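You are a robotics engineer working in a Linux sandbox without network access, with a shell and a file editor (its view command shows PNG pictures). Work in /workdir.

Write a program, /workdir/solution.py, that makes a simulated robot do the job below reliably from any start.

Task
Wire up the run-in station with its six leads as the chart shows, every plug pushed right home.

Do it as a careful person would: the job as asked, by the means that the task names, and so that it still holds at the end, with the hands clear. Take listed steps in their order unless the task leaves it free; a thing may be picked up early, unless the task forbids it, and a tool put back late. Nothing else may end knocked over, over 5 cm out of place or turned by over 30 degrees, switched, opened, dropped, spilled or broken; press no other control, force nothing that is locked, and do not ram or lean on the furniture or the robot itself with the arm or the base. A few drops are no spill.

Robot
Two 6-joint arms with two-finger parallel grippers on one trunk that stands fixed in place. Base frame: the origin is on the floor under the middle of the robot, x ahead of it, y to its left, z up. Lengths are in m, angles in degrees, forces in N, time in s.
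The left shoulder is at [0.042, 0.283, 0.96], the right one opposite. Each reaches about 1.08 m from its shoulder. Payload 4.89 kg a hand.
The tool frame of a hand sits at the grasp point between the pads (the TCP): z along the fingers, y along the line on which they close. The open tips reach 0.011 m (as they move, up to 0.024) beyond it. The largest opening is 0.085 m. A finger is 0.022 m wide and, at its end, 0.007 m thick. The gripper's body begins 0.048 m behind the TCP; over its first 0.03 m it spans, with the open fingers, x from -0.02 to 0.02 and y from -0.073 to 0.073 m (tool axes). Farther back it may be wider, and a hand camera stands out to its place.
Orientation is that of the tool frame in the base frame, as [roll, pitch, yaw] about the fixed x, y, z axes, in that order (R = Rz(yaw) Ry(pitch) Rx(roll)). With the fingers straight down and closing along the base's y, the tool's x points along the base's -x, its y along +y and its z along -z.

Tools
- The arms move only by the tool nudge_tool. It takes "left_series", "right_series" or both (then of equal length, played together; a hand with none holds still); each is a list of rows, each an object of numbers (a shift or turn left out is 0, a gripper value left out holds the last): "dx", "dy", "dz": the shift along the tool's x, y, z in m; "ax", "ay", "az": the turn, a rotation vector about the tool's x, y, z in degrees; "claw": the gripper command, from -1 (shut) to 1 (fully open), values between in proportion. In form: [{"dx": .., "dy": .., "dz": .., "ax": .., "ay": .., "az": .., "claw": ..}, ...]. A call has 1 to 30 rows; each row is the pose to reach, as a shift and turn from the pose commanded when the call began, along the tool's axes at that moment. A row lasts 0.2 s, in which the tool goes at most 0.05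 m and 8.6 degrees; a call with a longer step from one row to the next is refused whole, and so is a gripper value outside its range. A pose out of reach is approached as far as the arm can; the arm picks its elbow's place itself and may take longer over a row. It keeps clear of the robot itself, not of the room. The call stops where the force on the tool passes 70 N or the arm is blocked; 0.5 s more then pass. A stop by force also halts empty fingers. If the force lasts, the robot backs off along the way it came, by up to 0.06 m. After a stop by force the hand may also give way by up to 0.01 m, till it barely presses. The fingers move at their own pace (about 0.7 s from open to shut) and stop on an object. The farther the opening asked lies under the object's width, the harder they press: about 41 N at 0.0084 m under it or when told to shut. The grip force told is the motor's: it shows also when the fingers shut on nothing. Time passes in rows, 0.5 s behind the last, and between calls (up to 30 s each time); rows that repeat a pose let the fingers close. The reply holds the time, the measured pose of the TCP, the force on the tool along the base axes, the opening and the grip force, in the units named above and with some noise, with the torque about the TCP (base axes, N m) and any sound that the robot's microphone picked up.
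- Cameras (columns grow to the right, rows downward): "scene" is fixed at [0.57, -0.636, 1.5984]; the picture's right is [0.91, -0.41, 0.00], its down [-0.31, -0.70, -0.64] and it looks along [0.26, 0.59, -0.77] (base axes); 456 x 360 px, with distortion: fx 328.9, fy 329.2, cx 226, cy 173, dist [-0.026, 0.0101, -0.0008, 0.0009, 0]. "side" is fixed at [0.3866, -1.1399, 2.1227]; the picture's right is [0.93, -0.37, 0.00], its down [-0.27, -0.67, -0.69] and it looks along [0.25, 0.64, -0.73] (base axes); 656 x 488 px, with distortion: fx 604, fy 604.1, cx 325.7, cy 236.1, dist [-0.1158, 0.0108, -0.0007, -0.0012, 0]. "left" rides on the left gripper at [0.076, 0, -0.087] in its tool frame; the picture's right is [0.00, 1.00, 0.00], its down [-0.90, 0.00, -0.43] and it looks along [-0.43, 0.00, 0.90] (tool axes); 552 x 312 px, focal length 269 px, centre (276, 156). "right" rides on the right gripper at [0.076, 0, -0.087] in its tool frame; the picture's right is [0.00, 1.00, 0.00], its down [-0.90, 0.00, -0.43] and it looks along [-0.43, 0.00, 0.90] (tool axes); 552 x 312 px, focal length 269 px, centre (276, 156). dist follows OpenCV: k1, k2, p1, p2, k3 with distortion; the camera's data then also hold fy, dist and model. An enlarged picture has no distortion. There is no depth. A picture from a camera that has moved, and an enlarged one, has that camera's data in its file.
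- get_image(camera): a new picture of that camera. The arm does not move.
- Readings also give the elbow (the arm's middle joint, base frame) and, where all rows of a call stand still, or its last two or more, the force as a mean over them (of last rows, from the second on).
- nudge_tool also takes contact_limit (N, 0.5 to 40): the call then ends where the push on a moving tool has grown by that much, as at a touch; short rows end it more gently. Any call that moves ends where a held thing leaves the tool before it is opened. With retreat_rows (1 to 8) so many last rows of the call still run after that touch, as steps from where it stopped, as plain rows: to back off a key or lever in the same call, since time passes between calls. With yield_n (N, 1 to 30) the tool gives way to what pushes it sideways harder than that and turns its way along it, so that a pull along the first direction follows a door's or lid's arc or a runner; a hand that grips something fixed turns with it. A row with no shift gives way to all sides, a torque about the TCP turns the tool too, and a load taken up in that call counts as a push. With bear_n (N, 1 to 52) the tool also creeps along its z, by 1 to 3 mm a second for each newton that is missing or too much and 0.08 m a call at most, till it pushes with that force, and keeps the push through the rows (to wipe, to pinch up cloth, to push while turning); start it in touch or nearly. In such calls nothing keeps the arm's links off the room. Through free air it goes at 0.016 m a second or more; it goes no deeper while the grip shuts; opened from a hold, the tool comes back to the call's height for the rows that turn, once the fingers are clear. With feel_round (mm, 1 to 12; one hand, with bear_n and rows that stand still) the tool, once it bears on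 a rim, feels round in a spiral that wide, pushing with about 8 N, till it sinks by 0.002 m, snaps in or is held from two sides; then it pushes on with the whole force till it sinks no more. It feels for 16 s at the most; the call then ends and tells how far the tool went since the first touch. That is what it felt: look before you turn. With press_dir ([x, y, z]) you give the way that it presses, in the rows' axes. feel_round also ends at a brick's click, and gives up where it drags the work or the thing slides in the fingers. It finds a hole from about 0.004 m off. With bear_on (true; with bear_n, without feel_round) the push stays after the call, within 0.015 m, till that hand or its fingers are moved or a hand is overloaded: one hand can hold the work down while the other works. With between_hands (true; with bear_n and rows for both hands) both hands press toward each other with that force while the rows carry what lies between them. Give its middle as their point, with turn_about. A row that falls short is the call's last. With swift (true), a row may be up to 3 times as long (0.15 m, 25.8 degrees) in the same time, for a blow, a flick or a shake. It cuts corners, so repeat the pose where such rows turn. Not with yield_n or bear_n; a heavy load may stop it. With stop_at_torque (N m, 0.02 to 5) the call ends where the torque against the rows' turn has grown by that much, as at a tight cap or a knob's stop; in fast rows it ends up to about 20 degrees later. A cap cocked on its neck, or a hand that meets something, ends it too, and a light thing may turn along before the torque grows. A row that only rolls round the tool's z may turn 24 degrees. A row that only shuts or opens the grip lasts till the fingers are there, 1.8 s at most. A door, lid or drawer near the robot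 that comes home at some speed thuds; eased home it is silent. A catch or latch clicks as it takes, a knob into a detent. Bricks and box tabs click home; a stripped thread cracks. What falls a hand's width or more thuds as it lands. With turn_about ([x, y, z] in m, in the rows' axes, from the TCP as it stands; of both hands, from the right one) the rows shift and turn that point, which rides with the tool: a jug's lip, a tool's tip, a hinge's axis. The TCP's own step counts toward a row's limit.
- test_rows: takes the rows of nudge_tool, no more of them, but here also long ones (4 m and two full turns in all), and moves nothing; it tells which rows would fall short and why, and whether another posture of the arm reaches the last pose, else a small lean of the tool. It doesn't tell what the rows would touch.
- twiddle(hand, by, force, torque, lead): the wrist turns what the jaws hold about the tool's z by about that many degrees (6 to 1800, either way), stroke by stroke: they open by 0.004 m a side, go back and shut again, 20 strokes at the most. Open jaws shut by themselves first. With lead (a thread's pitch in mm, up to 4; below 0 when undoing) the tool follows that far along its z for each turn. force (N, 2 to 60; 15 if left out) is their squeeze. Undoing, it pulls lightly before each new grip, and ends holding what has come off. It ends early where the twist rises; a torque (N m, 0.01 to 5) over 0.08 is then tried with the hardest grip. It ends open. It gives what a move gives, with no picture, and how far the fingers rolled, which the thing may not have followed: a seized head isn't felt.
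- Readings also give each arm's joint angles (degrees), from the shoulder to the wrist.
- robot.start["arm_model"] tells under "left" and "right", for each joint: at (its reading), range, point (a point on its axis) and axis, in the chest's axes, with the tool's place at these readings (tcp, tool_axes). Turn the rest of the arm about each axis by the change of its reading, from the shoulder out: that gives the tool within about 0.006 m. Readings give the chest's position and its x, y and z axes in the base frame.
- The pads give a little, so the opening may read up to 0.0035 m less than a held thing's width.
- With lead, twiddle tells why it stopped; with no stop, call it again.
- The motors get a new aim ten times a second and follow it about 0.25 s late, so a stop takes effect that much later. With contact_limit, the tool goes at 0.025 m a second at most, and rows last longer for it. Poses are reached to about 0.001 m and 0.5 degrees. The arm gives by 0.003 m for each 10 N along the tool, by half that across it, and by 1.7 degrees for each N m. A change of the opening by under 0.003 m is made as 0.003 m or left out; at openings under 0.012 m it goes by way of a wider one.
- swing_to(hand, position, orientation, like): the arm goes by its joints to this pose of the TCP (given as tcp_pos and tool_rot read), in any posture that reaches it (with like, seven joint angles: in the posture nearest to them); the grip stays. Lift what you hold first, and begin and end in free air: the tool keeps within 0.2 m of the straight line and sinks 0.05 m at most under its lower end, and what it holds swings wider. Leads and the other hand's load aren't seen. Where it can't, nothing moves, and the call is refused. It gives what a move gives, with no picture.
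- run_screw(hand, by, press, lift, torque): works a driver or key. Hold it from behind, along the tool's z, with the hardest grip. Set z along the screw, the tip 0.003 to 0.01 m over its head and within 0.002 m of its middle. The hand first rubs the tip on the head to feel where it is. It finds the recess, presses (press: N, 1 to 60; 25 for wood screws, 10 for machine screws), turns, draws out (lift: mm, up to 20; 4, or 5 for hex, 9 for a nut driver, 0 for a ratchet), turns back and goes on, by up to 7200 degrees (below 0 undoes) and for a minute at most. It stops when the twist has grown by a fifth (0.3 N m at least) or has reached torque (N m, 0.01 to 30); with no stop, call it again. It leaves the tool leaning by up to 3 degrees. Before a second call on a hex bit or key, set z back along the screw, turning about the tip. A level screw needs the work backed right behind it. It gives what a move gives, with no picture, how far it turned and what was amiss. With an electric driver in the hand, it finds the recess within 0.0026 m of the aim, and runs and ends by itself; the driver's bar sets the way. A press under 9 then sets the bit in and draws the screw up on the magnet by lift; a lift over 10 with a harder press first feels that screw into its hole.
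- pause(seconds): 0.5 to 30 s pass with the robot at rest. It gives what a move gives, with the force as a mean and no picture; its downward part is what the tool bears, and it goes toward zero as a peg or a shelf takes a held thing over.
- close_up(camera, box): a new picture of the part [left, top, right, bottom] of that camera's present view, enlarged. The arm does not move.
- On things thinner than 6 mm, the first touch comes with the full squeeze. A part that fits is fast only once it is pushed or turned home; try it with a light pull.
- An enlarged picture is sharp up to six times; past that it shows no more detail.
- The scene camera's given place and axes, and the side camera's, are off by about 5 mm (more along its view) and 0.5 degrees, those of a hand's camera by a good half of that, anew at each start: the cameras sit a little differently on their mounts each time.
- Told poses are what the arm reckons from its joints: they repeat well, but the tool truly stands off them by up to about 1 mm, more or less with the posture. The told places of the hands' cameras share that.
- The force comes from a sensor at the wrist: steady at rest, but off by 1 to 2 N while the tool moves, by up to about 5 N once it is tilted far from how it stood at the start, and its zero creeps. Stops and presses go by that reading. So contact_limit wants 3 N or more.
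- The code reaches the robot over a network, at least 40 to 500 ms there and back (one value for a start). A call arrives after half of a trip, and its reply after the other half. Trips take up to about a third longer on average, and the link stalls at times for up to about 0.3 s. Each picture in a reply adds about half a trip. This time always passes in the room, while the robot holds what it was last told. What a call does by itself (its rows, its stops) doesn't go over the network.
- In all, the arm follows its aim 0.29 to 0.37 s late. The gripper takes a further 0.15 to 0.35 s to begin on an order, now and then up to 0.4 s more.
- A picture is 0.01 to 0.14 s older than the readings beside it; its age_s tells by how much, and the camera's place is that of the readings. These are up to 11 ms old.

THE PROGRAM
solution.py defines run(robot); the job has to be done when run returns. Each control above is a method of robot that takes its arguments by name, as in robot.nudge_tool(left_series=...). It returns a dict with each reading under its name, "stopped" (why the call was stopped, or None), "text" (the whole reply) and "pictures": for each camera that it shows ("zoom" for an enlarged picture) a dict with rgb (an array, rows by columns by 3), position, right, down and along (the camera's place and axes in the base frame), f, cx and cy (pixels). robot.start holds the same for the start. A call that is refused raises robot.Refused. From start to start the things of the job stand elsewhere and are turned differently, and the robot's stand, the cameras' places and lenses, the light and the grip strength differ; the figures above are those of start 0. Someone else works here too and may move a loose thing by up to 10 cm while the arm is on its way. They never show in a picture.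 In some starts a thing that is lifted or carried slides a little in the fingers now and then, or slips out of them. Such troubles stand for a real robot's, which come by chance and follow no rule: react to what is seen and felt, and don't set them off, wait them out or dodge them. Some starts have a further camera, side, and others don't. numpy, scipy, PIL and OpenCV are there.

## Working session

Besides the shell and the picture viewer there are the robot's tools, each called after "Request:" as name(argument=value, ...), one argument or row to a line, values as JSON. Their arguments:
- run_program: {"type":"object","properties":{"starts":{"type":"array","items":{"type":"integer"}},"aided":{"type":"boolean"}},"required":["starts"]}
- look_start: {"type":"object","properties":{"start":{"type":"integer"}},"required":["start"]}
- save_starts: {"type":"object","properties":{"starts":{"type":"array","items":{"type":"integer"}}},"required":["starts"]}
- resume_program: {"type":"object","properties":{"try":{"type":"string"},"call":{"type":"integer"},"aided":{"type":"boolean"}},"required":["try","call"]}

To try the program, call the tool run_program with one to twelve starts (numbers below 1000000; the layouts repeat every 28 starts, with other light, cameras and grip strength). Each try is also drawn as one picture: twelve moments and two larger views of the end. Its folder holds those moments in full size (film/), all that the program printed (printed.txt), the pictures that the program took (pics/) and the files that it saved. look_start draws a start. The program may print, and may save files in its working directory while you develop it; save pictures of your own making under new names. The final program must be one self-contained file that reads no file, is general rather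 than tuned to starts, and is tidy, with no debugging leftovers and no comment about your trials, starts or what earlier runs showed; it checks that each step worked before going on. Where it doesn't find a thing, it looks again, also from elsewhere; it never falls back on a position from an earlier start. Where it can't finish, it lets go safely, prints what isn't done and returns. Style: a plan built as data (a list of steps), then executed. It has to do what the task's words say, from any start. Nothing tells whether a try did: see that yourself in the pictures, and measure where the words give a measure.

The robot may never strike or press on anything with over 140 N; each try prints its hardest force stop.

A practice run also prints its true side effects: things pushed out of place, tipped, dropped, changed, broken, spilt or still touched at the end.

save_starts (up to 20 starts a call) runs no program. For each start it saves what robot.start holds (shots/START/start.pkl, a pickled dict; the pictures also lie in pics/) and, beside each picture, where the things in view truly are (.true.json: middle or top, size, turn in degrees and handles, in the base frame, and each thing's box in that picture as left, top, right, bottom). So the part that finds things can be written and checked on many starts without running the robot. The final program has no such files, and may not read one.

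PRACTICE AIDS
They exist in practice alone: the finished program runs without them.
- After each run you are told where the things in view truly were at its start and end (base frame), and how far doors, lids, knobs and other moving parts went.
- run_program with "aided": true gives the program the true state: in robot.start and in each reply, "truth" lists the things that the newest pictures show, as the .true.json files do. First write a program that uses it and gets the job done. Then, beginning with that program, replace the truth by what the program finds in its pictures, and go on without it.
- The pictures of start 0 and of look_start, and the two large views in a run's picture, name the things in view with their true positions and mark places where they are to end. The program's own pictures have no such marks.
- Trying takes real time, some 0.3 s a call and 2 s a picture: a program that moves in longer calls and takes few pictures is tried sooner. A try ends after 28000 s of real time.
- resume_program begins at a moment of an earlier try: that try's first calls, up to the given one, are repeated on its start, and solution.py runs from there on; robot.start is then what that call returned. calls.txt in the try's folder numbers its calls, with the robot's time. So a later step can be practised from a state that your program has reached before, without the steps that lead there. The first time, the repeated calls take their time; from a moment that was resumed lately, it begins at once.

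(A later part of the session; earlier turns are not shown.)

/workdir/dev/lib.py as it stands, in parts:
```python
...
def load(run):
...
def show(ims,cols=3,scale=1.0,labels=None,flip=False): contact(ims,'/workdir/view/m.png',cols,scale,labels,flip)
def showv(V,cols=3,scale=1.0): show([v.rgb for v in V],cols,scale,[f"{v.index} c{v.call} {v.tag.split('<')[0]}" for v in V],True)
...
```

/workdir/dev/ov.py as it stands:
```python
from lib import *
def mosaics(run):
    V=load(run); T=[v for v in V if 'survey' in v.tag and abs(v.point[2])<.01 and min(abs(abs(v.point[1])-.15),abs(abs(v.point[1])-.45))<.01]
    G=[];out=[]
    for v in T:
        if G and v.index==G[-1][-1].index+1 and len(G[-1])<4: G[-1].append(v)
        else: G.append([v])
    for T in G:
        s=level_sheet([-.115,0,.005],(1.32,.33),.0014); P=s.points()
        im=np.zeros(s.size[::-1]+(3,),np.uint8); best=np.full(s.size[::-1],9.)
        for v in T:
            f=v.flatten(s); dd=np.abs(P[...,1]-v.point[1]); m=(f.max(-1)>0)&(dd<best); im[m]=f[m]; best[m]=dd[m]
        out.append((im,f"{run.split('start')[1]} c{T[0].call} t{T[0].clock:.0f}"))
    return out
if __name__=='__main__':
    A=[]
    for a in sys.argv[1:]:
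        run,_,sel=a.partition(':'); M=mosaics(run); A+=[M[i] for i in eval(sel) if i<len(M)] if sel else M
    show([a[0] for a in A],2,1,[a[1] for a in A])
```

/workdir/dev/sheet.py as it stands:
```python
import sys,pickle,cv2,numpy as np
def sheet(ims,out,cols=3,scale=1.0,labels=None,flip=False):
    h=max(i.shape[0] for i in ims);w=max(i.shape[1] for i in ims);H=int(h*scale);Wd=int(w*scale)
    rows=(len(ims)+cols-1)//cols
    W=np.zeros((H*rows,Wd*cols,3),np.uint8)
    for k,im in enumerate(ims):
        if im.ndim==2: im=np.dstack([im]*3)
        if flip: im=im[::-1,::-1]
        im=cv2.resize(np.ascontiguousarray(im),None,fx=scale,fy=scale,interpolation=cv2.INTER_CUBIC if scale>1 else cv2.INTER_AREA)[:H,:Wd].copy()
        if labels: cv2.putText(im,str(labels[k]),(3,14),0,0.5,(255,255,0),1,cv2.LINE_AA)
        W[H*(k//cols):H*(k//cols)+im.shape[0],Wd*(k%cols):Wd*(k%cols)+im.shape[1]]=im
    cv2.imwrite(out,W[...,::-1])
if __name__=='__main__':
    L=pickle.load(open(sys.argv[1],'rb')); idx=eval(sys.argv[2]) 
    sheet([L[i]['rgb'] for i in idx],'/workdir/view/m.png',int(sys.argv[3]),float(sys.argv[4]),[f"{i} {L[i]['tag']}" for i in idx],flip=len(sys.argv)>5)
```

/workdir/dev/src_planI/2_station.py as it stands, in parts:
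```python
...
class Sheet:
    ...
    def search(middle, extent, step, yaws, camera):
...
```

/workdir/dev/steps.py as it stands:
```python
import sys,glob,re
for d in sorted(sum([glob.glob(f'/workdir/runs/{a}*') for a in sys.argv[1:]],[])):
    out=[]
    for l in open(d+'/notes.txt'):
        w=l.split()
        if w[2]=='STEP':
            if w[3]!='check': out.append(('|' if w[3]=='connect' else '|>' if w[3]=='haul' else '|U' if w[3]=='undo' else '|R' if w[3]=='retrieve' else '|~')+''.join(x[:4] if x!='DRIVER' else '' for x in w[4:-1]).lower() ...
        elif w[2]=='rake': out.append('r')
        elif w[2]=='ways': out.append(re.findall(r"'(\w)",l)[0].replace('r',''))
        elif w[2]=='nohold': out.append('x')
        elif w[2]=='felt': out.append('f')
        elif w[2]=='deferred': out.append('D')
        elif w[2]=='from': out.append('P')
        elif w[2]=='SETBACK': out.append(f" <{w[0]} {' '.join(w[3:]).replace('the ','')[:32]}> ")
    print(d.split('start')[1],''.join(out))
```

```bash
cd /workdir/dev; for r in 199 212 213 214 215 216 217 218 219 220 221 222; do python steps.py 035_start$r; done; n=$(grep -m1 "passed its limit" ../runs/035_start213/moves.txt | cut -d' ' -f1); awk -v n=$n '$1>=n-8 && $1<=n+3' ../runs/035_start213/moves.txt | cut -c1-220;  awk -v n=$n '$1>=n-14 && $1<=n+12' ../runs/035_start213/notes.txt | cut -c1-170; grep "standing out" ../runs/035_start213/notes.txt ../runs/035_start222/notes.txt | cut -c11-
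```

```text
199 |>netwb|>dockbb|>lamprb|>poweunb|>readb|>dockab|powe*b|scan*b|out2*D|>lampb|>netwb|>dockab|net*b|out2*bcbxbxc <534 red plug stays entangled> |>lampb|>dockab|lamp*bxbc|out1*|out2*|dockb|lamp|netw|docka|read|poweun
212 |>netwb|>dockbb|>lampb|>poweunb|>readb|>dockab|~lamp*r|~out2*rr|net*|lamp*b|powe*|scan*|out2*|out1*|dockb|lamp|netw|docka|read|poweun
213 |>lampb|>netwb|>dockbrb|>poweunb|>readb|>dockab|~out1*r|~net*rc <241 yellow plug is no longer where i> |net*b|lamp*|powe*|scan*|out2*|out1*bxb|dockb|lamp|netw|docka|read|poweun
214 |>netwb|>lampb|>dockbrb|>poweunb|>readb|>dockarb|~out2*r|net*|lamp*|powe*|scan*D|out2*b <340 red lead slipped out of fingers> |scan*b|out2*|>dockbb|out1*bxb|dockb|lamp|netw|docka|read|poweunb
215 |>netwb|>dockbb|>lampb|>readb|>poweunb|>dockarrb|~lamp*r|~out2*c|powe*b|scan*D|out2*P|>netwb|net*bxbcbc <549 yellow plug stays entangled> |>netwb|>dockbb|>readb|>dockab|lamp*b|net*c|scan*|out1*|out2*b|dockbb|lamp|netw|docka|read|poweun
216 |>netwb|>lampb|>dockbrb|>poweunb|>dockab|>readb|~lamp*b|powe*bb|scan*|out2*|>netwb|~out1*bxrbxbxbxc <480 blue plug stays hemmed in> |net*|lamp*|out1*|dockbb|lamp|netw|dockab|read|poweunb
217 |>lampb|>netwb|>dockbb|>poweunb|>dockab|>readrb|powe*b|scan*D|out2*D|>lampb|>netwb|~scan* <323 white plug is no longer where it> |~scan* <356 white plug is no longer where it> |~scan* <389 white plug is no longer where it> |net*bxc|lamp*b|out1*bxbxb <585 blue lead slipped out of fingers> |out1*b|>dockab|>readb|scan*|out2*|dockb|lamp|netwb|docka|read|poweun
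218 |>lampb|>netwb|>dockbrb|>readb|>poweunb|>dockarb|~out1*r|powe*b|scan*|out2*D|>netwb|~out1*bxb|net*|lamp*b|out1*|out2*b|dockb|lamp|netw|docka|read|poweunb
219 |>lampb|>netwb|>dockbrrb|>poweunb|>readb|>dockab|~out1*rr|powe*|scan*bx|out2*D|>lampb|out2*bbbcb <479 red plug stays entangled> |>netwb|>dockab|net*b|lamp*|out1*b|out2*|dockb|lamp|netw|docka|read|poweun
220 |>dockbb|>netwb|>lamprb|>poweunb|>readb|>dockarb|~out2*r|net*bxb|powe*|scan*|out2*|out1*|lamp*|dockb|lampb|netw|docka|read|poweunb
221 |>netwb|>dockbb|>lamprb|>poweunb|>readb|>dockab|~net*b|~lamp*r|net*b|lamp*b|powe*b|scan*|out2*|out1*|dockbb|lamp|netw|docka|read|poweunb
222 |>netwb|>dockbb|>lamp|>poweunb|>readb|>dockab|~out1*bxr|~lamp*|~out2*|net*|powe*|scan*|out2*bb|>dockbb|>lampb|lamp*b|out1*|dockbb|lamp|netw|docka|read|poweunb
209 439.3 r travel<look [-30.8 -53.2 141.8] [-55.   -0.1  -0.1] F [-0.  -0.1 -0.3] g 85.3 0.1
211 442.8 r travel<look [-117.2  -66.3  329. ] [-0.   7.8  0.2] F [1.4 0.2 0.4] g 85.3 0.1
213 445.1 r travel<rake [-57.  -65.1 108. ] [-0.1 -7.8 -0.2] F [ 0.2 -0.1  0.6] g 0.0 28.7
214 449.3 r rake<set_free [-16.9 -64.8  47.7] [ 0.4 -8.3 -0.1] F [-0.3  0.1  0.4] g 0.0 29.0
215 450.1 r touch_down<rake [-16.6 -66.   43.8] [-0.2 -8.1  0.4] F [ 0.7 -0.   0.3] g 0.0 28.6
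216 451.9 r touch_down<rake [-16.5 -65.4  38. ] [-0.2 -7.6  0.3] F [-0.6  0.3  1.1] g 0.0 28.6 stopped in row 6 (right hand): the force on the tool changed by as much as was asked; the 
217 453.9 r rake<set_free [-28.  -64.8  37.6] [-0.2 -7.6  0.3] F [-0.3 -0.7  0. ] g 0.0 29.1 stops so far: 1, the hardest at 104 N stopped in row 7 (right hand): the force on the tool passed its limit at 104 N (the readi
218 455.6 r rake<set_free [-48.8 -65.1 118.4] [-0.2 -7.8  0.3] F [-0.5  0.5  0. ] g 0.0 29.5 stops so far: 1, the hardest at 104 N
219 457.9 r travel<look [-82.9 -76.7 142.4] [55.3 -0.1  0.1] F [ 0.2 -0.1 -0.9] g 84.8 0.1 stops so far: 1, the hardest at 104 N
206 v58 examined blue [-73.4 -23.    7.1] [104.7   0.4  -6.9] True 0.15
206 v58 STEP draw_out DRIVER NET 430.0
210 v60 examined yellow [-23.1 -65.3   7. ] [60.7 -1.2 -1.7] True 0.1
212 v61 ways [(45, 'rake'), (50, 'cable'), (50, 'rake'), (53, 'cable'), (57, 'cable')]
216 v61 rake yellow 13.2 [-16.8 -65.3  24.8]
222 v63 examined yellow [-17.1 -69.7   7.4] [59.1 -1.6 -4.4] True 0.11
224 v64 ways [(55, 'cable'), (56, 'rake'), (58, 'cable'), (62, 'cable'), (66, 'cable')]
228 v64 touch -0.0 2.0
5_start213/notes.txt:634 v152 standing out NETWORK [ 0.  -0.2  0. ] 0.1
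5_start213/notes.txt:636 v153 standing out LAMP [ 0.6 -0.3  0. ] 0.09
5_start213/notes.txt:638 v154 standing out DOCK B [ 0.8  0.  -0. ] 0.09
5_start213/notes.txt:640 v155 standing out DRIVER NET [ 0.4 -0.1  0. ] 0.1
5_start213/notes.txt:642 v156 standing out DRIVER LAMP [ 0.8 -0.3  0. ] 0.07
5_start213/notes.txt:644 v157 standing out DRIVER OUT 1 [1.2 0.2 0. ] 0.09
5_start213/notes.txt:646 v158 standing out DRIVER OUT 2 [-0.9 -1.9  0. ] 0.13
5_start213/notes.txt:648 v159 standing out DRIVER SCAN [0.6 0.  0. ] 0.09
5_start213/notes.txt:650 v160 standing out DRIVER POWER [1.6 0.  0. ] 0.27
5_start213/notes.txt:653 v161 standing out DOCK A [ 0.  -0.1 -0. ] 0.11
5_start213/notes.txt:655 v162 standing out READER [ 0.5 -0.1  0. ] 0.11
5_start213/notes.txt:657 v163 standing out POWER UNIT [ 1.4 -0.2 -0. ] 0.08
5_start222/notes.txt:724 v174 standing out NETWORK [ 0.5 -0.3  0. ] 0.1
5_start222/notes.txt:726 v175 standing out LAMP [ 0.8 -0.   0. ] 0.09
5_start222/notes.txt:728 v176 standing out DOCK B [ 1.2  0.3 -0. ] 0.09
5_start222/notes.txt:730 v177 standing out DRIVER NET [ 0.3 -0.   0. ] 0.1
5_start222/notes.txt:732 v178 standing out DRIVER LAMP [ 1.  -0.2  0. ] 0.07
5_start222/notes.txt:734 v179 standing out DRIVER OUT 1 [ 0.7 -0.1 -0. ] 0.08
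5_start222/notes.txt:737 v180 standing out DRIVER OUT 2 [-0.1 -0.6 -0. ] 0.09
5_start222/notes.txt:739 v181 standing out DRIVER SCAN [ 0.  -0.1  0. ] 0.09
5_start222/notes.txt:741 v182 standing out DRIVER POWER [1.1 0.  0. ] 0.11
5_start222/notes.txt:743 v183 standing out DOCK A [-0.3  0.1 -0. ] 0.09
5_start222/notes.txt:745 v184 standing out READER [-0.  -0.1  0. ] 0.12
5_start222/notes.txt:747 v185 standing out POWER UNIT [0.8 0.2 0. ] 0.08
```

```bash
cd /workdir/runs; python - <<'E'
import glob,re,numpy as np
rows=[]
for d in sorted(glob.glob('02[126]_*')+glob.glob('03[45]_*')):
    try: L=open(d+'/notes.txt').read().splitlines(); M={int(l.split()[0]):l for l in open(d+'/moves.txt')}
    except: continue
    for i,l in enumerate(L):
        w=l.split()
        if w[2]=='rake':
            n=int(w[0]); touch=float(w[4])
            vec=lambda s:[[float(x) for x in t.split()] for t in re.findall(r'\[([^\]]*)\]',s)]
            b=[x for x in L[:i] if ' examined ' in x][-1]; a=next((x for x in L[i:] if ' examined ' in x),None)
            if a is None or a.split()[3]!=w[3]: continue
            B,A=vec(b),vec(a); m=M.get(n+1,'')
            ways=[x for x in L[:i] if ' ways ' in x][-1]
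            stop='F'+re.search(r'limit at (\d+)',m).group(1) if 'passed its limit' in m else 'c' if 'stopped in' in m else ''
            rows.append((d[:3],d[9:],w[3],touch,B[0][0],B[1][0],B[0][2],round(A[0][0]-B[0][0]),stop,re.sub(r"[' \[\]]","",ways.split('ways')[1])[:40], vec(l)[0][0]))
low=[r for r in rows if r[3]<3]; print(len(rows),'low',len(low),'moved>15',sum(r[7]<-15 for r in low),'stops',[r[8] for r in low if r[8]])
for r in rows:
    if r[3]>=3 or r[7]>=-15: print(*r)
E
```

```text
138 low 57 moved>15 57 stops []
021 114 blue 11.4 -23.0 -95.8 7.3 -14  (45,rake),(50,rake) -16.8
021 114 blue 11.6 -18.2 86.6 7.3 -5  (45,rake),(50,rake) -16.8
021 114 blue 8.7 -23.2 91.3 6.4 0  (56,rake),(76,rake) -16.8
021 114 blue 11.5 -23.2 91.1 6.8 -16  (82,rake),(87,rake) -16.8
021 114 green 4.0 -10.8 74.1 7.5 -73  (50,rake),(92,cable),(96,cable),(100,rak -16.8
021 117 blue 11.5 -26.3 82.7 7.7 -23  (45,rake),(50,rake),(289,cable),(302,cab -16.8
021 122 blue 10.7 -20.7 -72.6 6.9 -22  (45,rake),(50,rake),(115,cable),(213,cab -16.8
021 123 white 8.6 -26.0 81.9 8.0 -17  (45,rake),(50,rake),(85,cable),(88,cable -16.8
021 126 blue 12.0 -26.9 -92.6 7.0 -30  (45,rake),(50,rake) -16.8
021 126 blue 11.8 -23.4 87.0 7.9 -18  (45,rake),(50,rake) -16.8
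021 126 green 4.4 -10.3 73.1 5.6 -73  (50,rake),(96,cable),(100,rake),(115,cab -16.8
021 129 yellow 12.4 -24.1 67.6 7.5 -16  (45,rake),(50,rake),(86,cable),(90,cable -16.8
021 131 red 11.0 -18.7 87.4 6.5 -8  (45,rake),(50,rake) -16.8
021 131 green 3.6 -14.9 84.5 6.9 -84  (50,rake),(71,cable),(74,cable),(78,cabl -16.8
022 145 blue 11.2 -25.7 82.5 7.5 -23  (45,rake),(50,rake),(338,cable) -16.8
022 152 blue 10.8 -40.2 -88.8 6.9 -29  (45,rake),(50,rake) -24.3
022 155 blue 11.0 -17.0 82.1 7.3 -6  (45,rake),(50,rake),(302,cable),(319,cab -16.8
022 155 blue 4.5 -22.7 86.9 6.7 -52  (56,rake),(76,rake),(294,cable),(310,cab -16.8
022 158 red 10.7 -28.1 91.7 6.1 -26  (45,rake),(50,rake) -16.8
022 158 red 10.7 -26.5 -82.3 6.9 -23  (45,rake),(50,rake),(52,cable),(55,cable -16.8
022 160 blue 10.4 -22.2 -87.3 6.9 -16  (45,rake),(50,rake) -16.8
022 162 blue 11.4 -20.3 -89.5 8.0 -12  (45,rake),(50,rake) -16.8
022 162 blue 11.2 -32.1 -95.4 7.6 -35  (51,rake),(56,rake) -16.8
022 162 red 11.2 -30.2 85.1 7.4 -28  (45,rake),(50,rake),(63,cable),(66,cable -16.8
022 162 blue 11.3 -29.7 86.2 7.9 -34  (45,rake),(50,rake),(274,cable),(293,cab -16.8
022 163 blue 11.3 -17.4 -89.0 7.6 -6  (45,rake),(50,rake) -16.8
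022 163 blue 3.8 -23.1 -92.3 7.2 -64  (56,rake),(76,rake) -16.8
022 163 blue 10.6 -15.1 65.5 7.6 -6  (45,rake),(50,rake),(93,cable),(108,cabl -16.8
022 164 red 10.7 -31.1 -82.6 6.1 -38  (45,rake),(50,rake),(52,cable),(56,cable -16.8
022 166 green 11.3 -58.1 78.2 5.9 -16  (50,rake),(71,cable),(74,cable),(78,cabl -50.5
026 168 blue 11.4 -33.8 -88.3 8.0 -36  (45,rake),(50,rake) -16.8
026 168 red 10.7 -29.3 83.0 6.9 -30  (45,rake),(48,cable),(50,rake),(52,cable -16.8
026 169 green 4.4 -23.3 88.3 6.5 -54  (50,rake),(74,cable),(78,cable),(81,cabl -16.8
026 170 blue 11.5 -23.0 -95.9 6.8 -17  (45,rake),(50,rake) -16.8
026 170 blue 11.5 -17.4 86.1 6.9 -5  (45,rake),(50,rake) -16.8
026 170 blue 9.0 -22.2 90.6 6.5 0  (56,rake),(76,rake) -16.8
026 170 blue 11.5 -22.3 90.2 6.8 -11  (82,rake),(87,rake) -16.8
026 170 blue 11.4 -33.8 98.7 6.5 -14 F70 (63,rake),(93,rake) -16.8
026 170 green 3.1 -8.7 79.1 6.5 -86  (50,rake),(81,cable),(85,cable),(89,cabl -16.8
026 173 blue 11.9 -25.5 82.8 6.7 -22  (45,rake),(50,rake),(289,cable),(297,cab -16.8
026 178 blue 11.4 -20.7 -72.3 7.1 -14  (45,rake),(50,rake),(137,cable),(228,cab -16.8
026 178 blue 11.5 -34.9 -77.7 6.4 -33  (51,rake),(56,rake),(318,cable),(337,cab -16.8
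026 181 red 10.3 -25.2 -88.4 6.4 -19  (45,rake),(50,rake),(62,cable),(93,cable -16.8
026 183 blue 10.9 -23.3 83.5 7.1 -21  (45,rake),(50,rake),(318,cable),(328,cab -16.8
026 191 blue 11.0 -17.6 -89.1 7.0 -6  (45,rake),(50,rake) -16.8
026 191 blue 3.8 -23.9 -93.4 6.7 -66  (56,rake),(76,rake) -16.8
026 191 blue 10.4 -14.7 66.9 7.9 -6  (45,rake),(50,rake),(90,cable),(311,cabl -16.8
026 194 blue 4.5 -44.6 71.0 9.0 -28  (45,rake),(46,body),(50,rake),(109,body) -19.2
034 196 blue 11.7 -33.4 -88.5 6.6 -43  (45,rake),(50,rake) -16.8
034 196 red 11.3 -29.4 82.8 5.3 -46  (45,rake),(48,cable),(50,rake),(52,cable -16.8
034 198 blue 11.3 -23.7 -95.9 7.2 -50  (45,rake),(50,rake) -16.8
034 198 blue 11.2 -19.7 86.0 7.3 -7  (45,rake),(50,rake) -16.8
034 198 blue 9.1 -26.4 92.1 6.7 0  (56,rake),(76,rake) -16.8
034 198 blue 11.1 -26.4 91.4 6.8 -43  (82,rake),(87,rake) -16.8
034 198 blue 11.3 -66.2 74.3 7.1 -2  (68,rake),(90,body),(422,cable),(438,cab -60.7
034 198 blue 11.3 -68.6 75.2 7.2 -2  (99,rake),(108,body),(452,cable),(454,ca -62.5
034 200 red 10.8 -13.8 86.0 6.8 -4  (45,rake),(50,rake),(99,cable) -16.8
034 203 blue 4.5 -56.0 79.8 6.9 -20  (56,rake),(278,cable),(283,cable),(285,c -58.7
034 204 red 10.4 -29.3 -81.6 6.4 -46  (45,rake),(50,rake),(52,cable),(55,cable -16.8
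034 206 blue 11.8 -20.4 -72.8 7.0 -45  (45,rake),(50,rake),(100,cable),(173,cab -16.8
034 210 blue 11.7 -27.0 -92.7 7.6 -46  (45,rake),(50,rake) -16.8
034 210 blue 11.7 -27.1 84.9 6.8 -11 F70 (45,rake),(50,rake) -16.8
034 210 green 4.7 -11.2 68.5 6.2 -69  (50,rake),(100,rake),(114,cable),(191,ca -16.8
034 211 blue 11.5 -22.5 83.2 6.6 -14  (45,rake),(50,rake) -16.8
035 212 red 10.7 -17.2 -81.7 5.8 -6  (45,rake),(50,rake),(58,cable),(62,cable -16.8
035 213 blue 11.4 -31.8 85.9 7.3 -42  (45,rake),(50,rake) -16.8
035 213 yellow 13.2 -23.1 60.7 7.0 6 F104 (45,rake),(50,cable),(50,rake),(53,cable -16.8
035 214 red 11.1 -28.1 91.6 6.4 -46  (45,rake),(50,rake) -16.8
035 214 red 11.0 -29.9 -82.5 6.4 -39  (45,rake),(50,rake),(52,cable),(55,cable -16.8
035 215 red 10.5 -18.2 87.6 6.5 -6  (45,rake),(50,rake) -16.8
035 215 red 3.4 -24.1 91.4 6.2 -66  (56,rake),(76,rake) -16.8
035 215 green 3.2 -14.6 83.6 7.1 -75  (50,rake),(71,cable),(74,cable),(78,cabl -16.8
035 216 blue 10.6 -22.3 -87.2 7.6 -41  (45,rake),(50,rake) -16.8
035 218 blue 11.3 -20.0 -89.3 7.4 -31  (45,rake),(50,rake) -16.8
035 218 red 10.7 -30.2 85.0 7.3 -44  (45,rake),(50,rake),(62,cable),(66,cable -16.8
035 218 blue 11.1 -28.1 85.9 7.2 -37  (45,rake),(50,rake),(311,cable),(319,cab -16.8
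035 219 blue 11.2 -17.1 -89.4 5.9 -5  (45,rake),(50,rake) -16.8
035 219 blue 4.0 -22.3 -93.5 4.7 -64  (56,rake),(76,rake) -16.8
035 219 blue 9.8 -8.2 82.3 6.5 -6  (45,rake),(50,rake),(318,cable),(325,cab -16.8
035 220 red 10.6 -32.1 -82.9 6.0 -43  (45,rake),(50,rake),(52,cable),(56,cable -16.8
035 222 blue 6.7 -44.7 71.6 7.5 -28  (45,rake),(50,rake),(81,body),(96,body), -19.5
```

```bash
cd /workdir/dev; python - <<'E'
from lib import *
V=load('035_start213')
T=[v for v in V if v.index in (156,157,158)]
S=[v for v in V if 'survey' in v.tag][-4:]
showv(T+S[1:3]+[V[-4]],3,1)
E
grep -n "STEP\|seated\|pressed\|entered" ../runs/035_start213/notes.txt | sed -n '/OUT 2/,/DOCK B/p' | cut -c1-120;  grep heard ../runs/035_start213/moves.txt | grep -v "heard: snap" | cut -c1-150
```

```text
136:373 v94 STEP connect DRIVER OUT 2 772.3
144:392 v99 entered 2.2 [-6.8 -0.   0.3] 4
146:396 v99 pressed 26 5.5 [-5.6 -1.6  3.3] 1
147:397 v99 pressed 18 5.5 [-0.7 -0.5  0.4] 1
148:398 v99 seated [-7.1  0.3 22.1] [-2.7 -0.1 -0.1]
149:400 v99 STEP connect DRIVER OUT 1 821.0
169:456 v112 entered 3.8 [-5.2  0.1 -0.5] 5
170:457 v112 pressed 26 3.6 [-2.3 -1.5 -0.4] 1
171:458 v112 pressed 18 3.7 [-0.2 -0.7 -0.5] 1
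172:459 v112 seated [-4.2  0.2 21.5] [-0.7  0.2 -0.4]
179:481 v121 STEP connect DOCK B 977.0
263:644 v157 STEP check DRIVER OUT 2 1315.4
265:646 v158 STEP check DRIVER SCAN 1317.6
267:648 v159 STEP check DRIVER POWER 1319.3
269:650 v160 STEP check DOCK A 1320.8
271:653 v161 STEP check READER 1329.3
273:655 v162 STEP check POWER UNIT 1331.9
```

View /workdir/view/m.png

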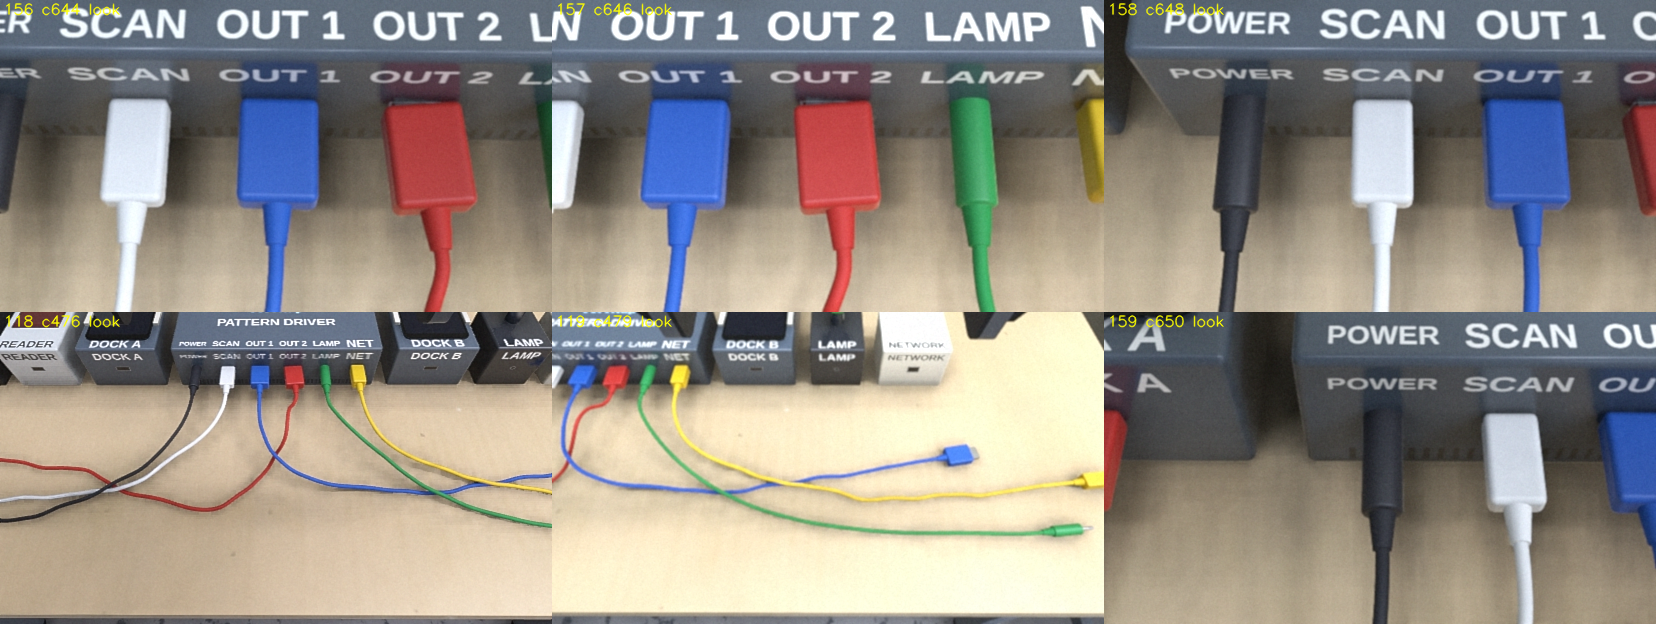

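```bash
cd /workdir/dev; awk '$1>=373 && $1<=460' ../runs/035_start213/notes.txt | cut -c1-130;  awk '$1>=383 && $1<=400' ../runs/035_start213/moves.txt | cut -c1-120; python lib.py 035_start213 "[96,97,98,99,101,110,111,103,105]" 3 1
```

```text
373 v94 STEP connect DRIVER OUT 2 772.3
377 v96 examined red [-94.8  12.    6.9] [-94.4  -0.5   4.9] True 0.16
377 v96 crowding 0.0 0.0 0.5
380 v97 hover red [-1.8  0.4 -0.1 -0.   0.   0.4] 0.22
382 v97 touch -0.2
384 v97 closed 21.1 36.0
387 v98 in hand red [ 1.9  0.3  0.3  0.3 -1.9 -0.1] 0.13 [-4.4 -0.  21.8] -9.7
389 v99 socket DRIVER OUT 2 [ 0.  -0.2 -0.1]
392 v99 entered 2.2 [-6.8 -0.   0.3] 4
395 v99 captive True
396 v99 pressed 26 5.5 [-5.6 -1.6  3.3] 1
397 v99 pressed 18 5.5 [-0.7 -0.5  0.4] 1
398 v99 seated [-7.1  0.3 22.1] [-2.7 -0.1 -0.1]
400 v99 STEP connect DRIVER OUT 1 821.0
404 v101 examined blue [-71.9 -22.    7.4] [103.2  -0.5  -6.5] True 0.17
406 v102 ways [(7, 'body'), (12, 'body'), (12, 'body'), (51, 'rake'), (56, 'rake')]
409 v103 hover blue [ 0.5 -0.2 -0.   0.   0.  -0.4] 0.16
414 v103 brushed 12.3
416 v103 touch 11.1 8.4
417 v103 nohold False
421 v105 examined blue [-66.7 -20.    6.7] [99.3 -0.1 -7.7] True 0.17
423 v106 ways [(43, 'body')]
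426 v107 hover blue [ 0.  -0.1 -0.   0.   0.   0.3] 0.16
428 v107 touch -0.2 8.0
430 v107 closed 21.1 35.6
430 v107 move aside blue [-66.7 -20.    6.7] [-110.   -20.     5.5] 100.0 roll 0
441 v109 examined blue [-109.   -21.3    7.5] [99.5  0.6 -7.6] True 0.17
441 v109 crowding 0.0 0.0 0.7
444 v110 hover blue [-0.8  0.5 -0.   0.1 -0.  -0.2] 0.19
446 v110 touch 0.0
448 v110 closed 20.9 35.9
451 v111 in hand blue [ 1.5  0.1  0.2 -0.2  2.1  0.1] 0.12 [-3.3  0.  21.5] -10.0
453 v112 socket DRIVER OUT 1 [ 0.  -0.2  0.2]
456 v112 entered 3.8 [-5.2  0.1 -0.5] 5
457 v112 pressed 26 3.6 [-2.3 -1.5 -0.4] 1
458 v112 pressed 18 3.7 [-0.2 -0.7 -0.5] 1
459 v112 seated [-4.2  0.2 21.5] [-0.7  0.2 -0.4]
383 788.6 r shut<pick_up [-93.6  21.8  25.1] [-93.7  -9.7   0. ] F [ 0.1 -0.7  1. ] g 27.2 0.1 stops so far: 1, the hard
384 790.5 r set_gap<shut [-93.6  21.8  26.1] [-93.7  -9.7   0. ] F [ 0.1 -0.3  1. ] g 21.1 36.0 stops so far: 1, the har
385 794.4 r carry<carry_to [-93.6  21.7 100.3] [-93.7  -9.7   0. ] F [ 0.6 -0.8 -0.8] g 20.9 35.7 stops so far: 1, the h
386 798.8 r carry<carry_to [-106.5  -19.    70.5] [-0.  -9.7 -0.2] F [-0.1  0.1 -0.2] g 21.1 35.3 stops so far: 1, the h
388 802.5 r carry<aim [-51.1 -19.1  54.7] [-0.  -9.7 -0.2] F [-0.4  0.3  0.8] g 20.9 35.8 stops so far: 1, the hardest a
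390 804.0 r carry<insert [-35.3 -19.2  54.9] [-0.  -9.7 -0.2] F [-0.1  0.7  0.3] g 20.9 35.2 stops so far: 1, the hardes
391 805.1 r steady_force<insert [-35.3 -19.2  55. ] [-0.  -9.7 -0.2] F [-0.2  0.5  0.3] g 20.9 35.9 stops so far: 1, the
392 807.8 r enter<insert [-28.3 -19.2  55. ] [-0.  -9.1 -0.3] F [-0.4  0.9 -0.1] g 20.9 35.6 stops so far: 1, the hardes
393 808.9 r steady_force<relax [-28.5 -19.3  54.7] [-0.1 -9.6 -0.1] F [-0.7  0.5 -0.6] g 20.9 35.6 stops so far: 1, the 
394 810.4 r is_held_by_socket<is_in [-28.5 -19.2  54.7] [-0.1 -9.6 -0.2] F [-0.3 -1.1 -0.4] g 20.9 36.2 stops so far: 1,
395 811.4 r is_held_by_socket<is_in [-28.5 -19.3  54.7] [-0.1 -9.6 -0.1] F [-0.5 -0.7  0.4] g 20.9 35.8 stops so far: 1,
396 814.5 r press<press_home [-24.  -19.2  54.9] [-0.  -8.9 -0.3] F [-5.8 -1.1  3.6] g 20.9 35.6 heard: snap stops so fa
397 816.2 r press<press_home [-24.  -19.2  54.9] [ 0.1 -9.  -0.3] F [-0.9  0.   0.7] g 20.9 35.5 stops so far: 1, the ha
398 817.2 r steady_force<relax [-24.2 -19.3  54.6] [ 0.1 -9.6 -0.2] F [-1.   0.2  2.6] g 20.9 36.4 stops so far: 1, the 
399 819.1 r let_go<insert [-23.7 -19.3  53.7] [ 0.1 -9.6 -0.2] F [-0.6  0.1  0.8] g 26.0 0.1 stops so far: 1, the hardes
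400 821.0 r let_go<insert [-28.3 -19.1 133.9] [ 0.1 -9.6 -0.2] F [ 0.1 -0.   0.3] g 26.0 0.0 stops so far: 1, the hardes
```

View /workdir/view/m.png

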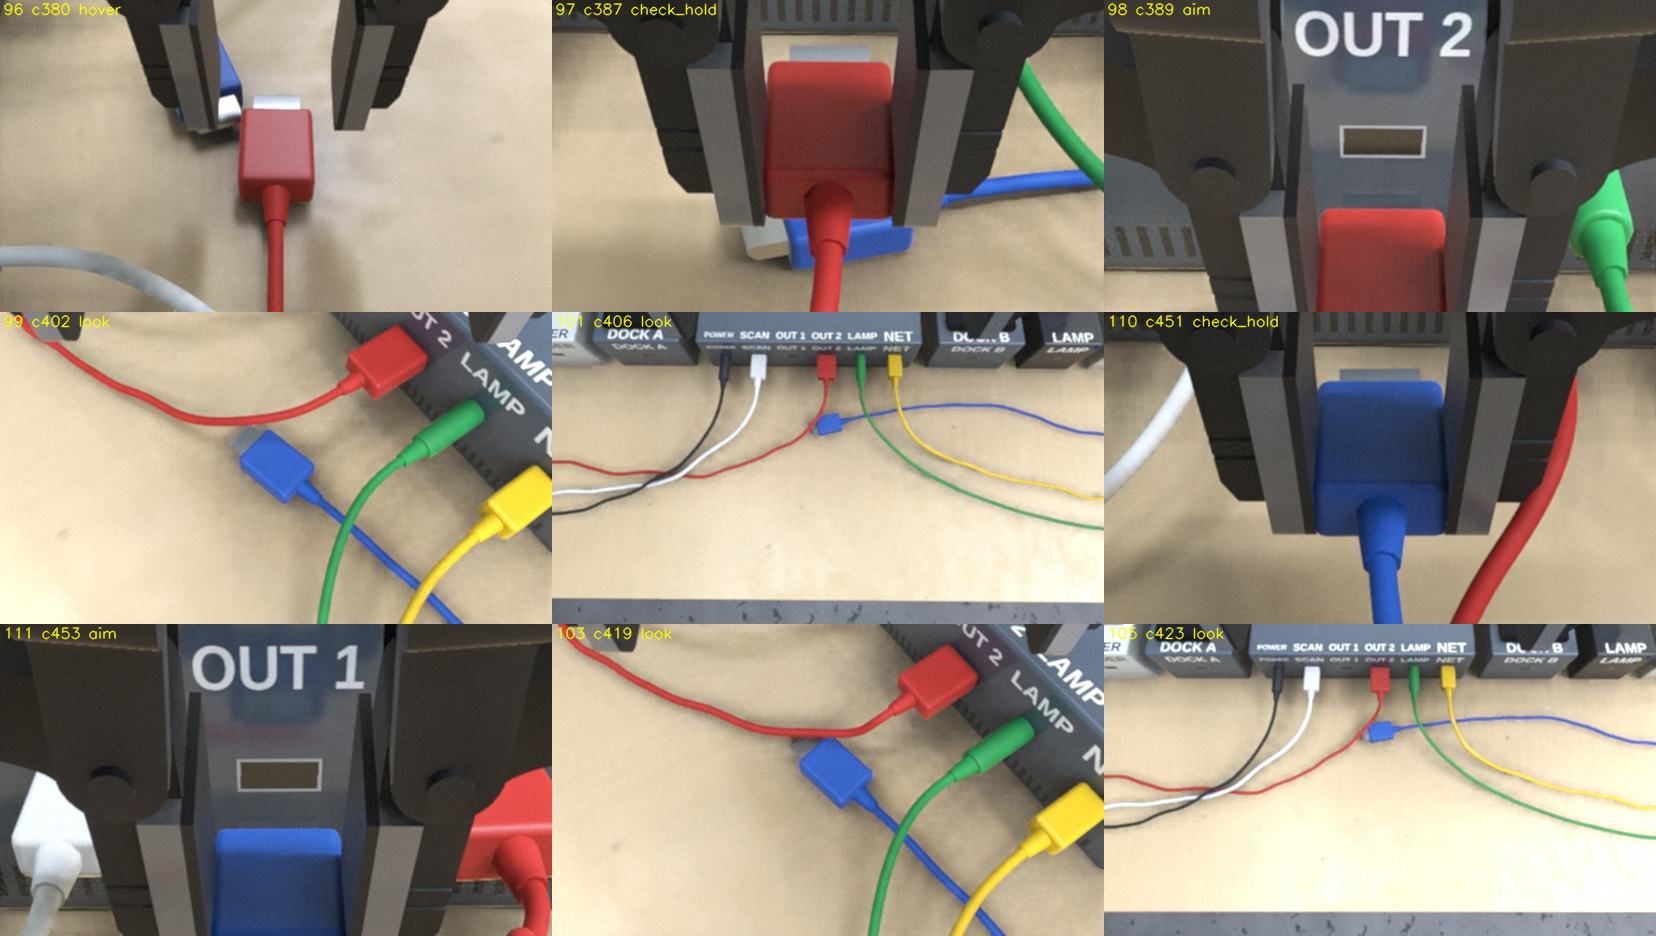

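```bash
cd /workdir/runs; python - <<'E'
import glob,re,numpy as np
R=[]
for d in sorted(glob.glob('02[126]_*')+glob.glob('03[45]_*')):
    for l in open(d+'/notes.txt'):
        if 'standing out' in l:
            v=[float(x) for x in re.search(r'\[([^\]]*)\]',l).group(1).split()]; m=float(l.split()[-1])
            R.append((d,l.split('standing out ')[1].split(' [')[0],v[0],v[1],m))
y=np.array([r[3] for r in R]); x=np.array([r[2] for r in R]); print(len(R),np.percentile(abs(y),[50,90,99]),np.percentile(x,[0,1,10,50,90,99,100]))
for r in R:
    if abs(r[3])>0.8 or r[2]<-0.8 or r[4]>.3: print(*r)
E
```

```text
653 [0.2 0.5 0.9] [-8.8   -1.288 -0.3    0.3    1.2    1.7    2.2  ]
021_start113 DRIVER LAMP -2.9 -0.3 0.07
021_start118 DRIVER SCAN -7.6 0.9 0.11
022_start145 DRIVER OUT 2 -2.2 -0.5 0.09
022_start145 DRIVER OUT 2 -0.6 -1.1 0.1
022_start146 DRIVER OUT 1 -0.2 0.9 0.09
022_start161 DRIVER OUT 2 -0.6 -0.9 0.11
022_start162 LAMP -2.2 0.2 0.07
022_start162 DRIVER OUT 2 -1.6 -0.9 0.1
026_start169 DOCK A -0.9 0.2 0.09
026_start178 DRIVER SCAN -0.4 -0.9 0.09
026_start191 DRIVER NET 0.1 -1.0 0.11
034_start203 DRIVER OUT 2 -0.9 -0.3 0.1
034_start211 DRIVER OUT 2 -2.0 -1.0 0.11
035_start199 DRIVER SCAN -1.0 -0.9 0.1
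035_start213 DRIVER OUT 2 -0.9 -1.9 0.13
035_start215 DRIVER OUT 2 -8.8 0.8 0.12
```

```bash
cd /workdir/runs; ls 034_start211 | head -20; python - <<'E'
import glob,re,numpy as np,collections
R=collections.defaultdict(list)
for d in sorted(glob.glob('02[126]_*')+glob.glob('03[45]_*')):
    for l in open(d+'/notes.txt'):
        if 'standing out' in l:
            v=[float(x) for x in re.search(r'\[([^\]]*)\]',l).group(1).split()]
            R[l.split('standing out ')[1].split(' [')[0]].append(v[0])
for k,v in R.items(): print(k,len(v),np.percentile(v,[5,25,50,75,95]).round(1),np.sort(v)[:4])
E
cd ../dev; python - <<'E'
from lib import *
ims=[];lab=[]
for run,name in (('034_start211','DRIVER OUT 2'),('022_start162','DRIVER OUT 2'),('034_start203','DRIVER OUT 2'),('026_start169','DOCK A'),('035_start199','DRIVER SCAN'),('022_start145','DRIVER OUT 2')):
    V=load(run)
    for l in open(f'/workdir/runs/{run}/notes.txt'):
        if 'standing out '+name in l:
            v=V[int(l.split()[1][1:])-1]; ims.append(v.rgb[40:260,130:420]); lab.append(run[-3:]+l.split('[')[1][:10])
show(ims,4,1.4,lab,True)
E
```

```text
calls.txt
film
film.png
moves.txt
notes.txt
pics
printed.txt
solution.py
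views.pkl
DRIVER LAMP 56 [0.6 0.7 0.8 1.  1. ] [-2.9  0.3  0.5  0.6]
NETWORK 54 [-0.2 -0.1  0.2  0.3  0.5] [-0.4 -0.4 -0.3 -0.2]
LAMP 56 [0.  0.6 0.7 0.9 1. ] [-2.2 -0.5 -0.2  0.1]
DOCK B 54 [0.1 0.4 0.7 0.9 1.2] [-0.  -0.   0.1  0.1]
DRIVER NET 54 [-0.2  0.   0.1  0.3  0.4] [-0.8 -0.2 -0.2 -0.2]
DRIVER OUT 1 54 [-0.3  0.   0.4  0.7  1. ] [-0.6 -0.5 -0.4 -0.2]
DRIVER OUT 2 56 [-1.7 -0.6 -0.4 -0.2  0. ] [-8.8 -2.2 -2.  -1.6]
DRIVER SCAN 54 [-0.6 -0.3 -0.2  0.   0.3] [-7.6 -1.  -0.6 -0.6]
DRIVER POWER 54 [0.7 1.  1.3 1.4 1.6] [0.6 0.6 0.7 0.7]
DOCK A 54 [-0.6 -0.3 -0.2 -0.   0.1] [-0.9 -0.8 -0.7 -0.6]
READER 53 [-0.4 -0.2  0.1  0.2  0.5] [-0.7 -0.5 -0.5 -0.4]
POWER UNIT 54 [0.7 1.  1.2 1.4 1.7] [0.5 0.5 0.6 0.7]
```

View /workdir/view/m.png

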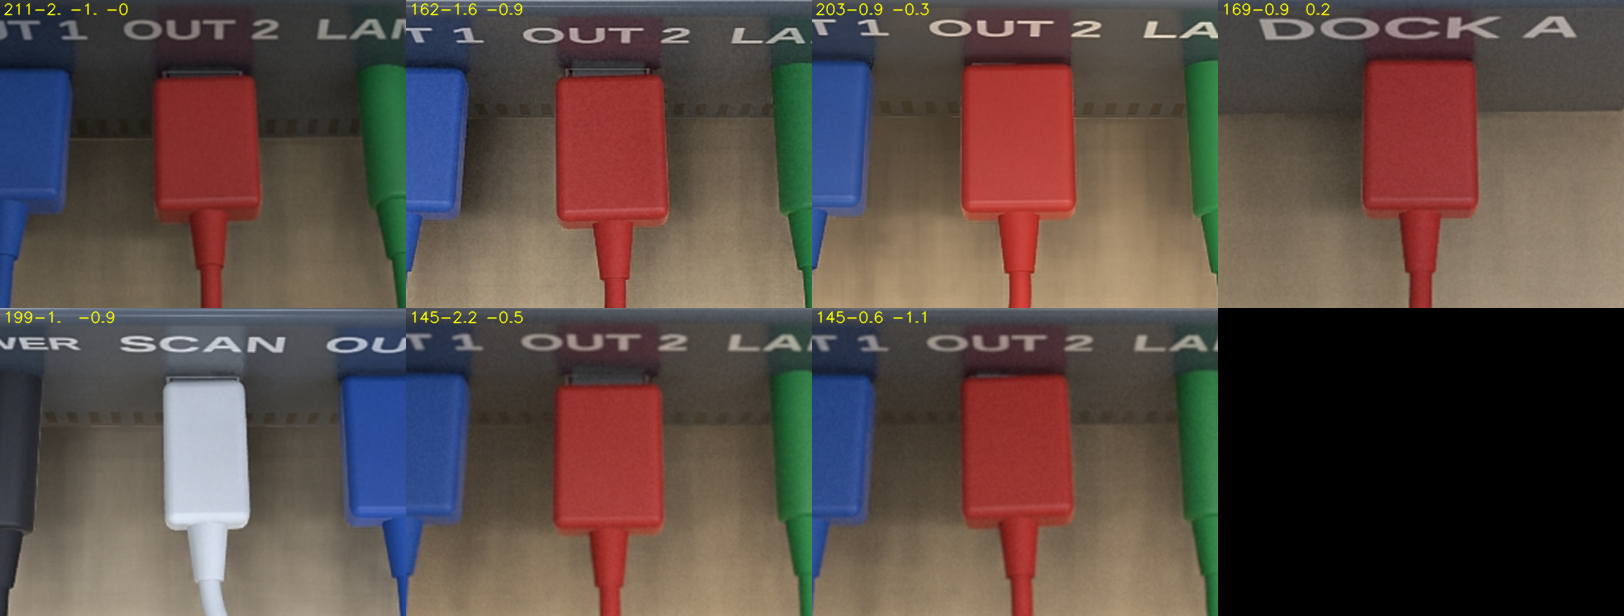

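```bash
cd /workdir/runs; for r in 021_start113 022_start145 022_start162 035_start215 021_start118; do echo == $r; grep -B1 -A4 "from behind" $r/notes.txt | cut -c1-110; grep "heard.*pop" $r/moves.txt | cut -c1-130; done; grep -B3 -A3 "OUT 2" 034_start211/notes.txt | grep "pressed\|entered\|seated\|standing out DRIVER OUT 2"; grep -h "push_from_behind\|reach_for" 022_start145/moves.txt | cut -c1-130
```

```text
== 021_start113
435 v112 standing out DRIVER LAMP [-2.9 -0.3  0. ] 0.07
439 v112 from behind DRIVER LAMP 7.3
440 v112 pressed 26 3.7 [-1.3 -0.8 -0.7] 1
441 v112 pressed 18 3.8 [-0.7 -0.6 -0.4] 1
446 v113 standing out DRIVER LAMP [0.5 0.2 0. ] 0.07
473 v125 survey black [[-178, 604, 6, 90], [-160, 74, 6, -90]]
== 022_start145
827 v205 standing out DRIVER OUT 2 [-2.2 -0.5 -0. ] 0.09
831 v205 from behind DRIVER OUT 2 7.2
832 v205 pressed 26 6.6 [-1.1  0.4 -0.9] 0
833 v205 pressed 46 2.9 [-1.1 -0.3  1.1] 0
838 v206 standing out DRIVER OUT 2 [-0.6 -1.1 -0. ] 0.1
838 v206 STEP check DRIVER SCAN 1698.4
== 022_start162
736 v200 standing out LAMP [-2.2  0.2 -0. ] 0.07
740 v200 from behind LAMP 7.2
741 v200 pressed 26 6.7 [-3.   0.6  0.5] 0
742 v200 pressed 46 2.3 [-3.3  0.9  3. ] 1
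743 v200 pressed 18 2.1 [-1.  -0.1  0.1] 1
748 v201 standing out LAMP [-0.5  0.3  0. ] 0.07
== 035_start215
362 v100 standing out DRIVER OUT 2 [-8.8  0.8 -0. ] 0.12
366 v100 from behind DRIVER OUT 2 0.0
388 v109 survey black [[-135, 551, 6, 82]]
388 v109 survey white [[-180, 578, 4, 90], [-141, 63, 8, -90]]
388 v109 survey blue [[-157, 93, 6, 98], [-133, -437, 6, -90]]
388 v109 survey red [[-104, 412, 6, 75], [-11, -11, 6, 0]]
== 021_start118
544 v144 standing out DRIVER SCAN [-7.6  0.9 -0. ] 0.11
548 v144 from behind DRIVER SCAN 0.0
559 v148 survey black [[-183, 537, 6, 90]]
559 v148 survey white [[-135, 515, 4, 82], [-16, 70, 4, 0]]
559 v148 survey blue [[-77, 101, 6, 75], [-94, -428, 6, -90]]
559 v148 survey red [[-90, 546, 6, 90], [-78, 20, 6, -82]]
348 v101 entered 3.1 [-5.9 -0.4 -0.2] 1
349 v101 pressed 26 3.6 [-1.2  1.1 -0.3] 1
350 v101 pressed 18 3.7 [-0.8  0.  -0.4] 1
1021 v253 standing out DRIVER OUT 2 [-2. -1. -0.] 0.11
828 1680.1 l travel<push_from_behind [-43.2 -17.9 113.2] [-0.3  0.1  0. ] F [-0.4 -1.9  0. ] g 15.9 0.1
829 1683.4 l push_from_behind<check [-43.4 -20.2  53.4] [0.1 0.2 0.1] F [-0.  -0.8  0.5] g 15.9 0.1
830 1684.5 l steady_force<push_from_behind [-43.3 -20.2  53.4] [0.1 0.2 0.1] F [-0.2 -0.6  0.8] g 15.9 0.0
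831 1686.4 l set_gap<push_from_behind [-43.4 -20.1  53.3] [0.2 0.2 0.1] F [ 0.3 -0.3  0.7] g 7.2 34.0
836 1696.4 l let_go<push_from_behind [-38.2 -20.5 130.4] [0.2 2.7 0.4] F [-0.3 -1.6 -0.6] g 13.2 0.1
```

```bash
cd /workdir/dev; awk '$1>=270 && $1<=425' ../runs/035_start217/notes.txt | grep "white\|STEP" | cut -c1-130; python ov.py "035_start217:[1,2,3,4,5,6]" "035_start219:[1,2,3,4,5,6]"
```

```text
272 v71 STEP haul NETWORK 598.7
319 v87 survey white [[-85, 435, 4, 90], [68, -18, 70, -97]]
319 v87 STEP draw_out DRIVER SCAN 691.1
323 v89 examined white [70.2 13.4 69.5] [90.   0.7 -2.8] True 0.28
323 v89 SETBACK the white plug is no longer where it was
351 v101 survey white [[-85, 433, 4, 90], [69, -17, 70, -97]]
351 v101 STEP draw_out DRIVER SCAN 751.5
356 v103 examined white [70.  13.8 69.9] [90.6 -0.6 -2.8] True 0.28
356 v103 SETBACK the white plug is no longer where it was
384 v115 survey white [[-85, 433, 4, 90], [69, -17, 70, -97]]
384 v115 STEP draw_out DRIVER SCAN 814.7
389 v117 examined white [68.4 15.8 72.6] [87.9  6.8 89.6] True 0.29
389 v117 SETBACK the white plug is no longer where it was
417 v129 survey white [[-85, 435, 4, 90], [69, -17, 70, -97]]
417 v129 STEP connect DRIVER NET 879.5
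```

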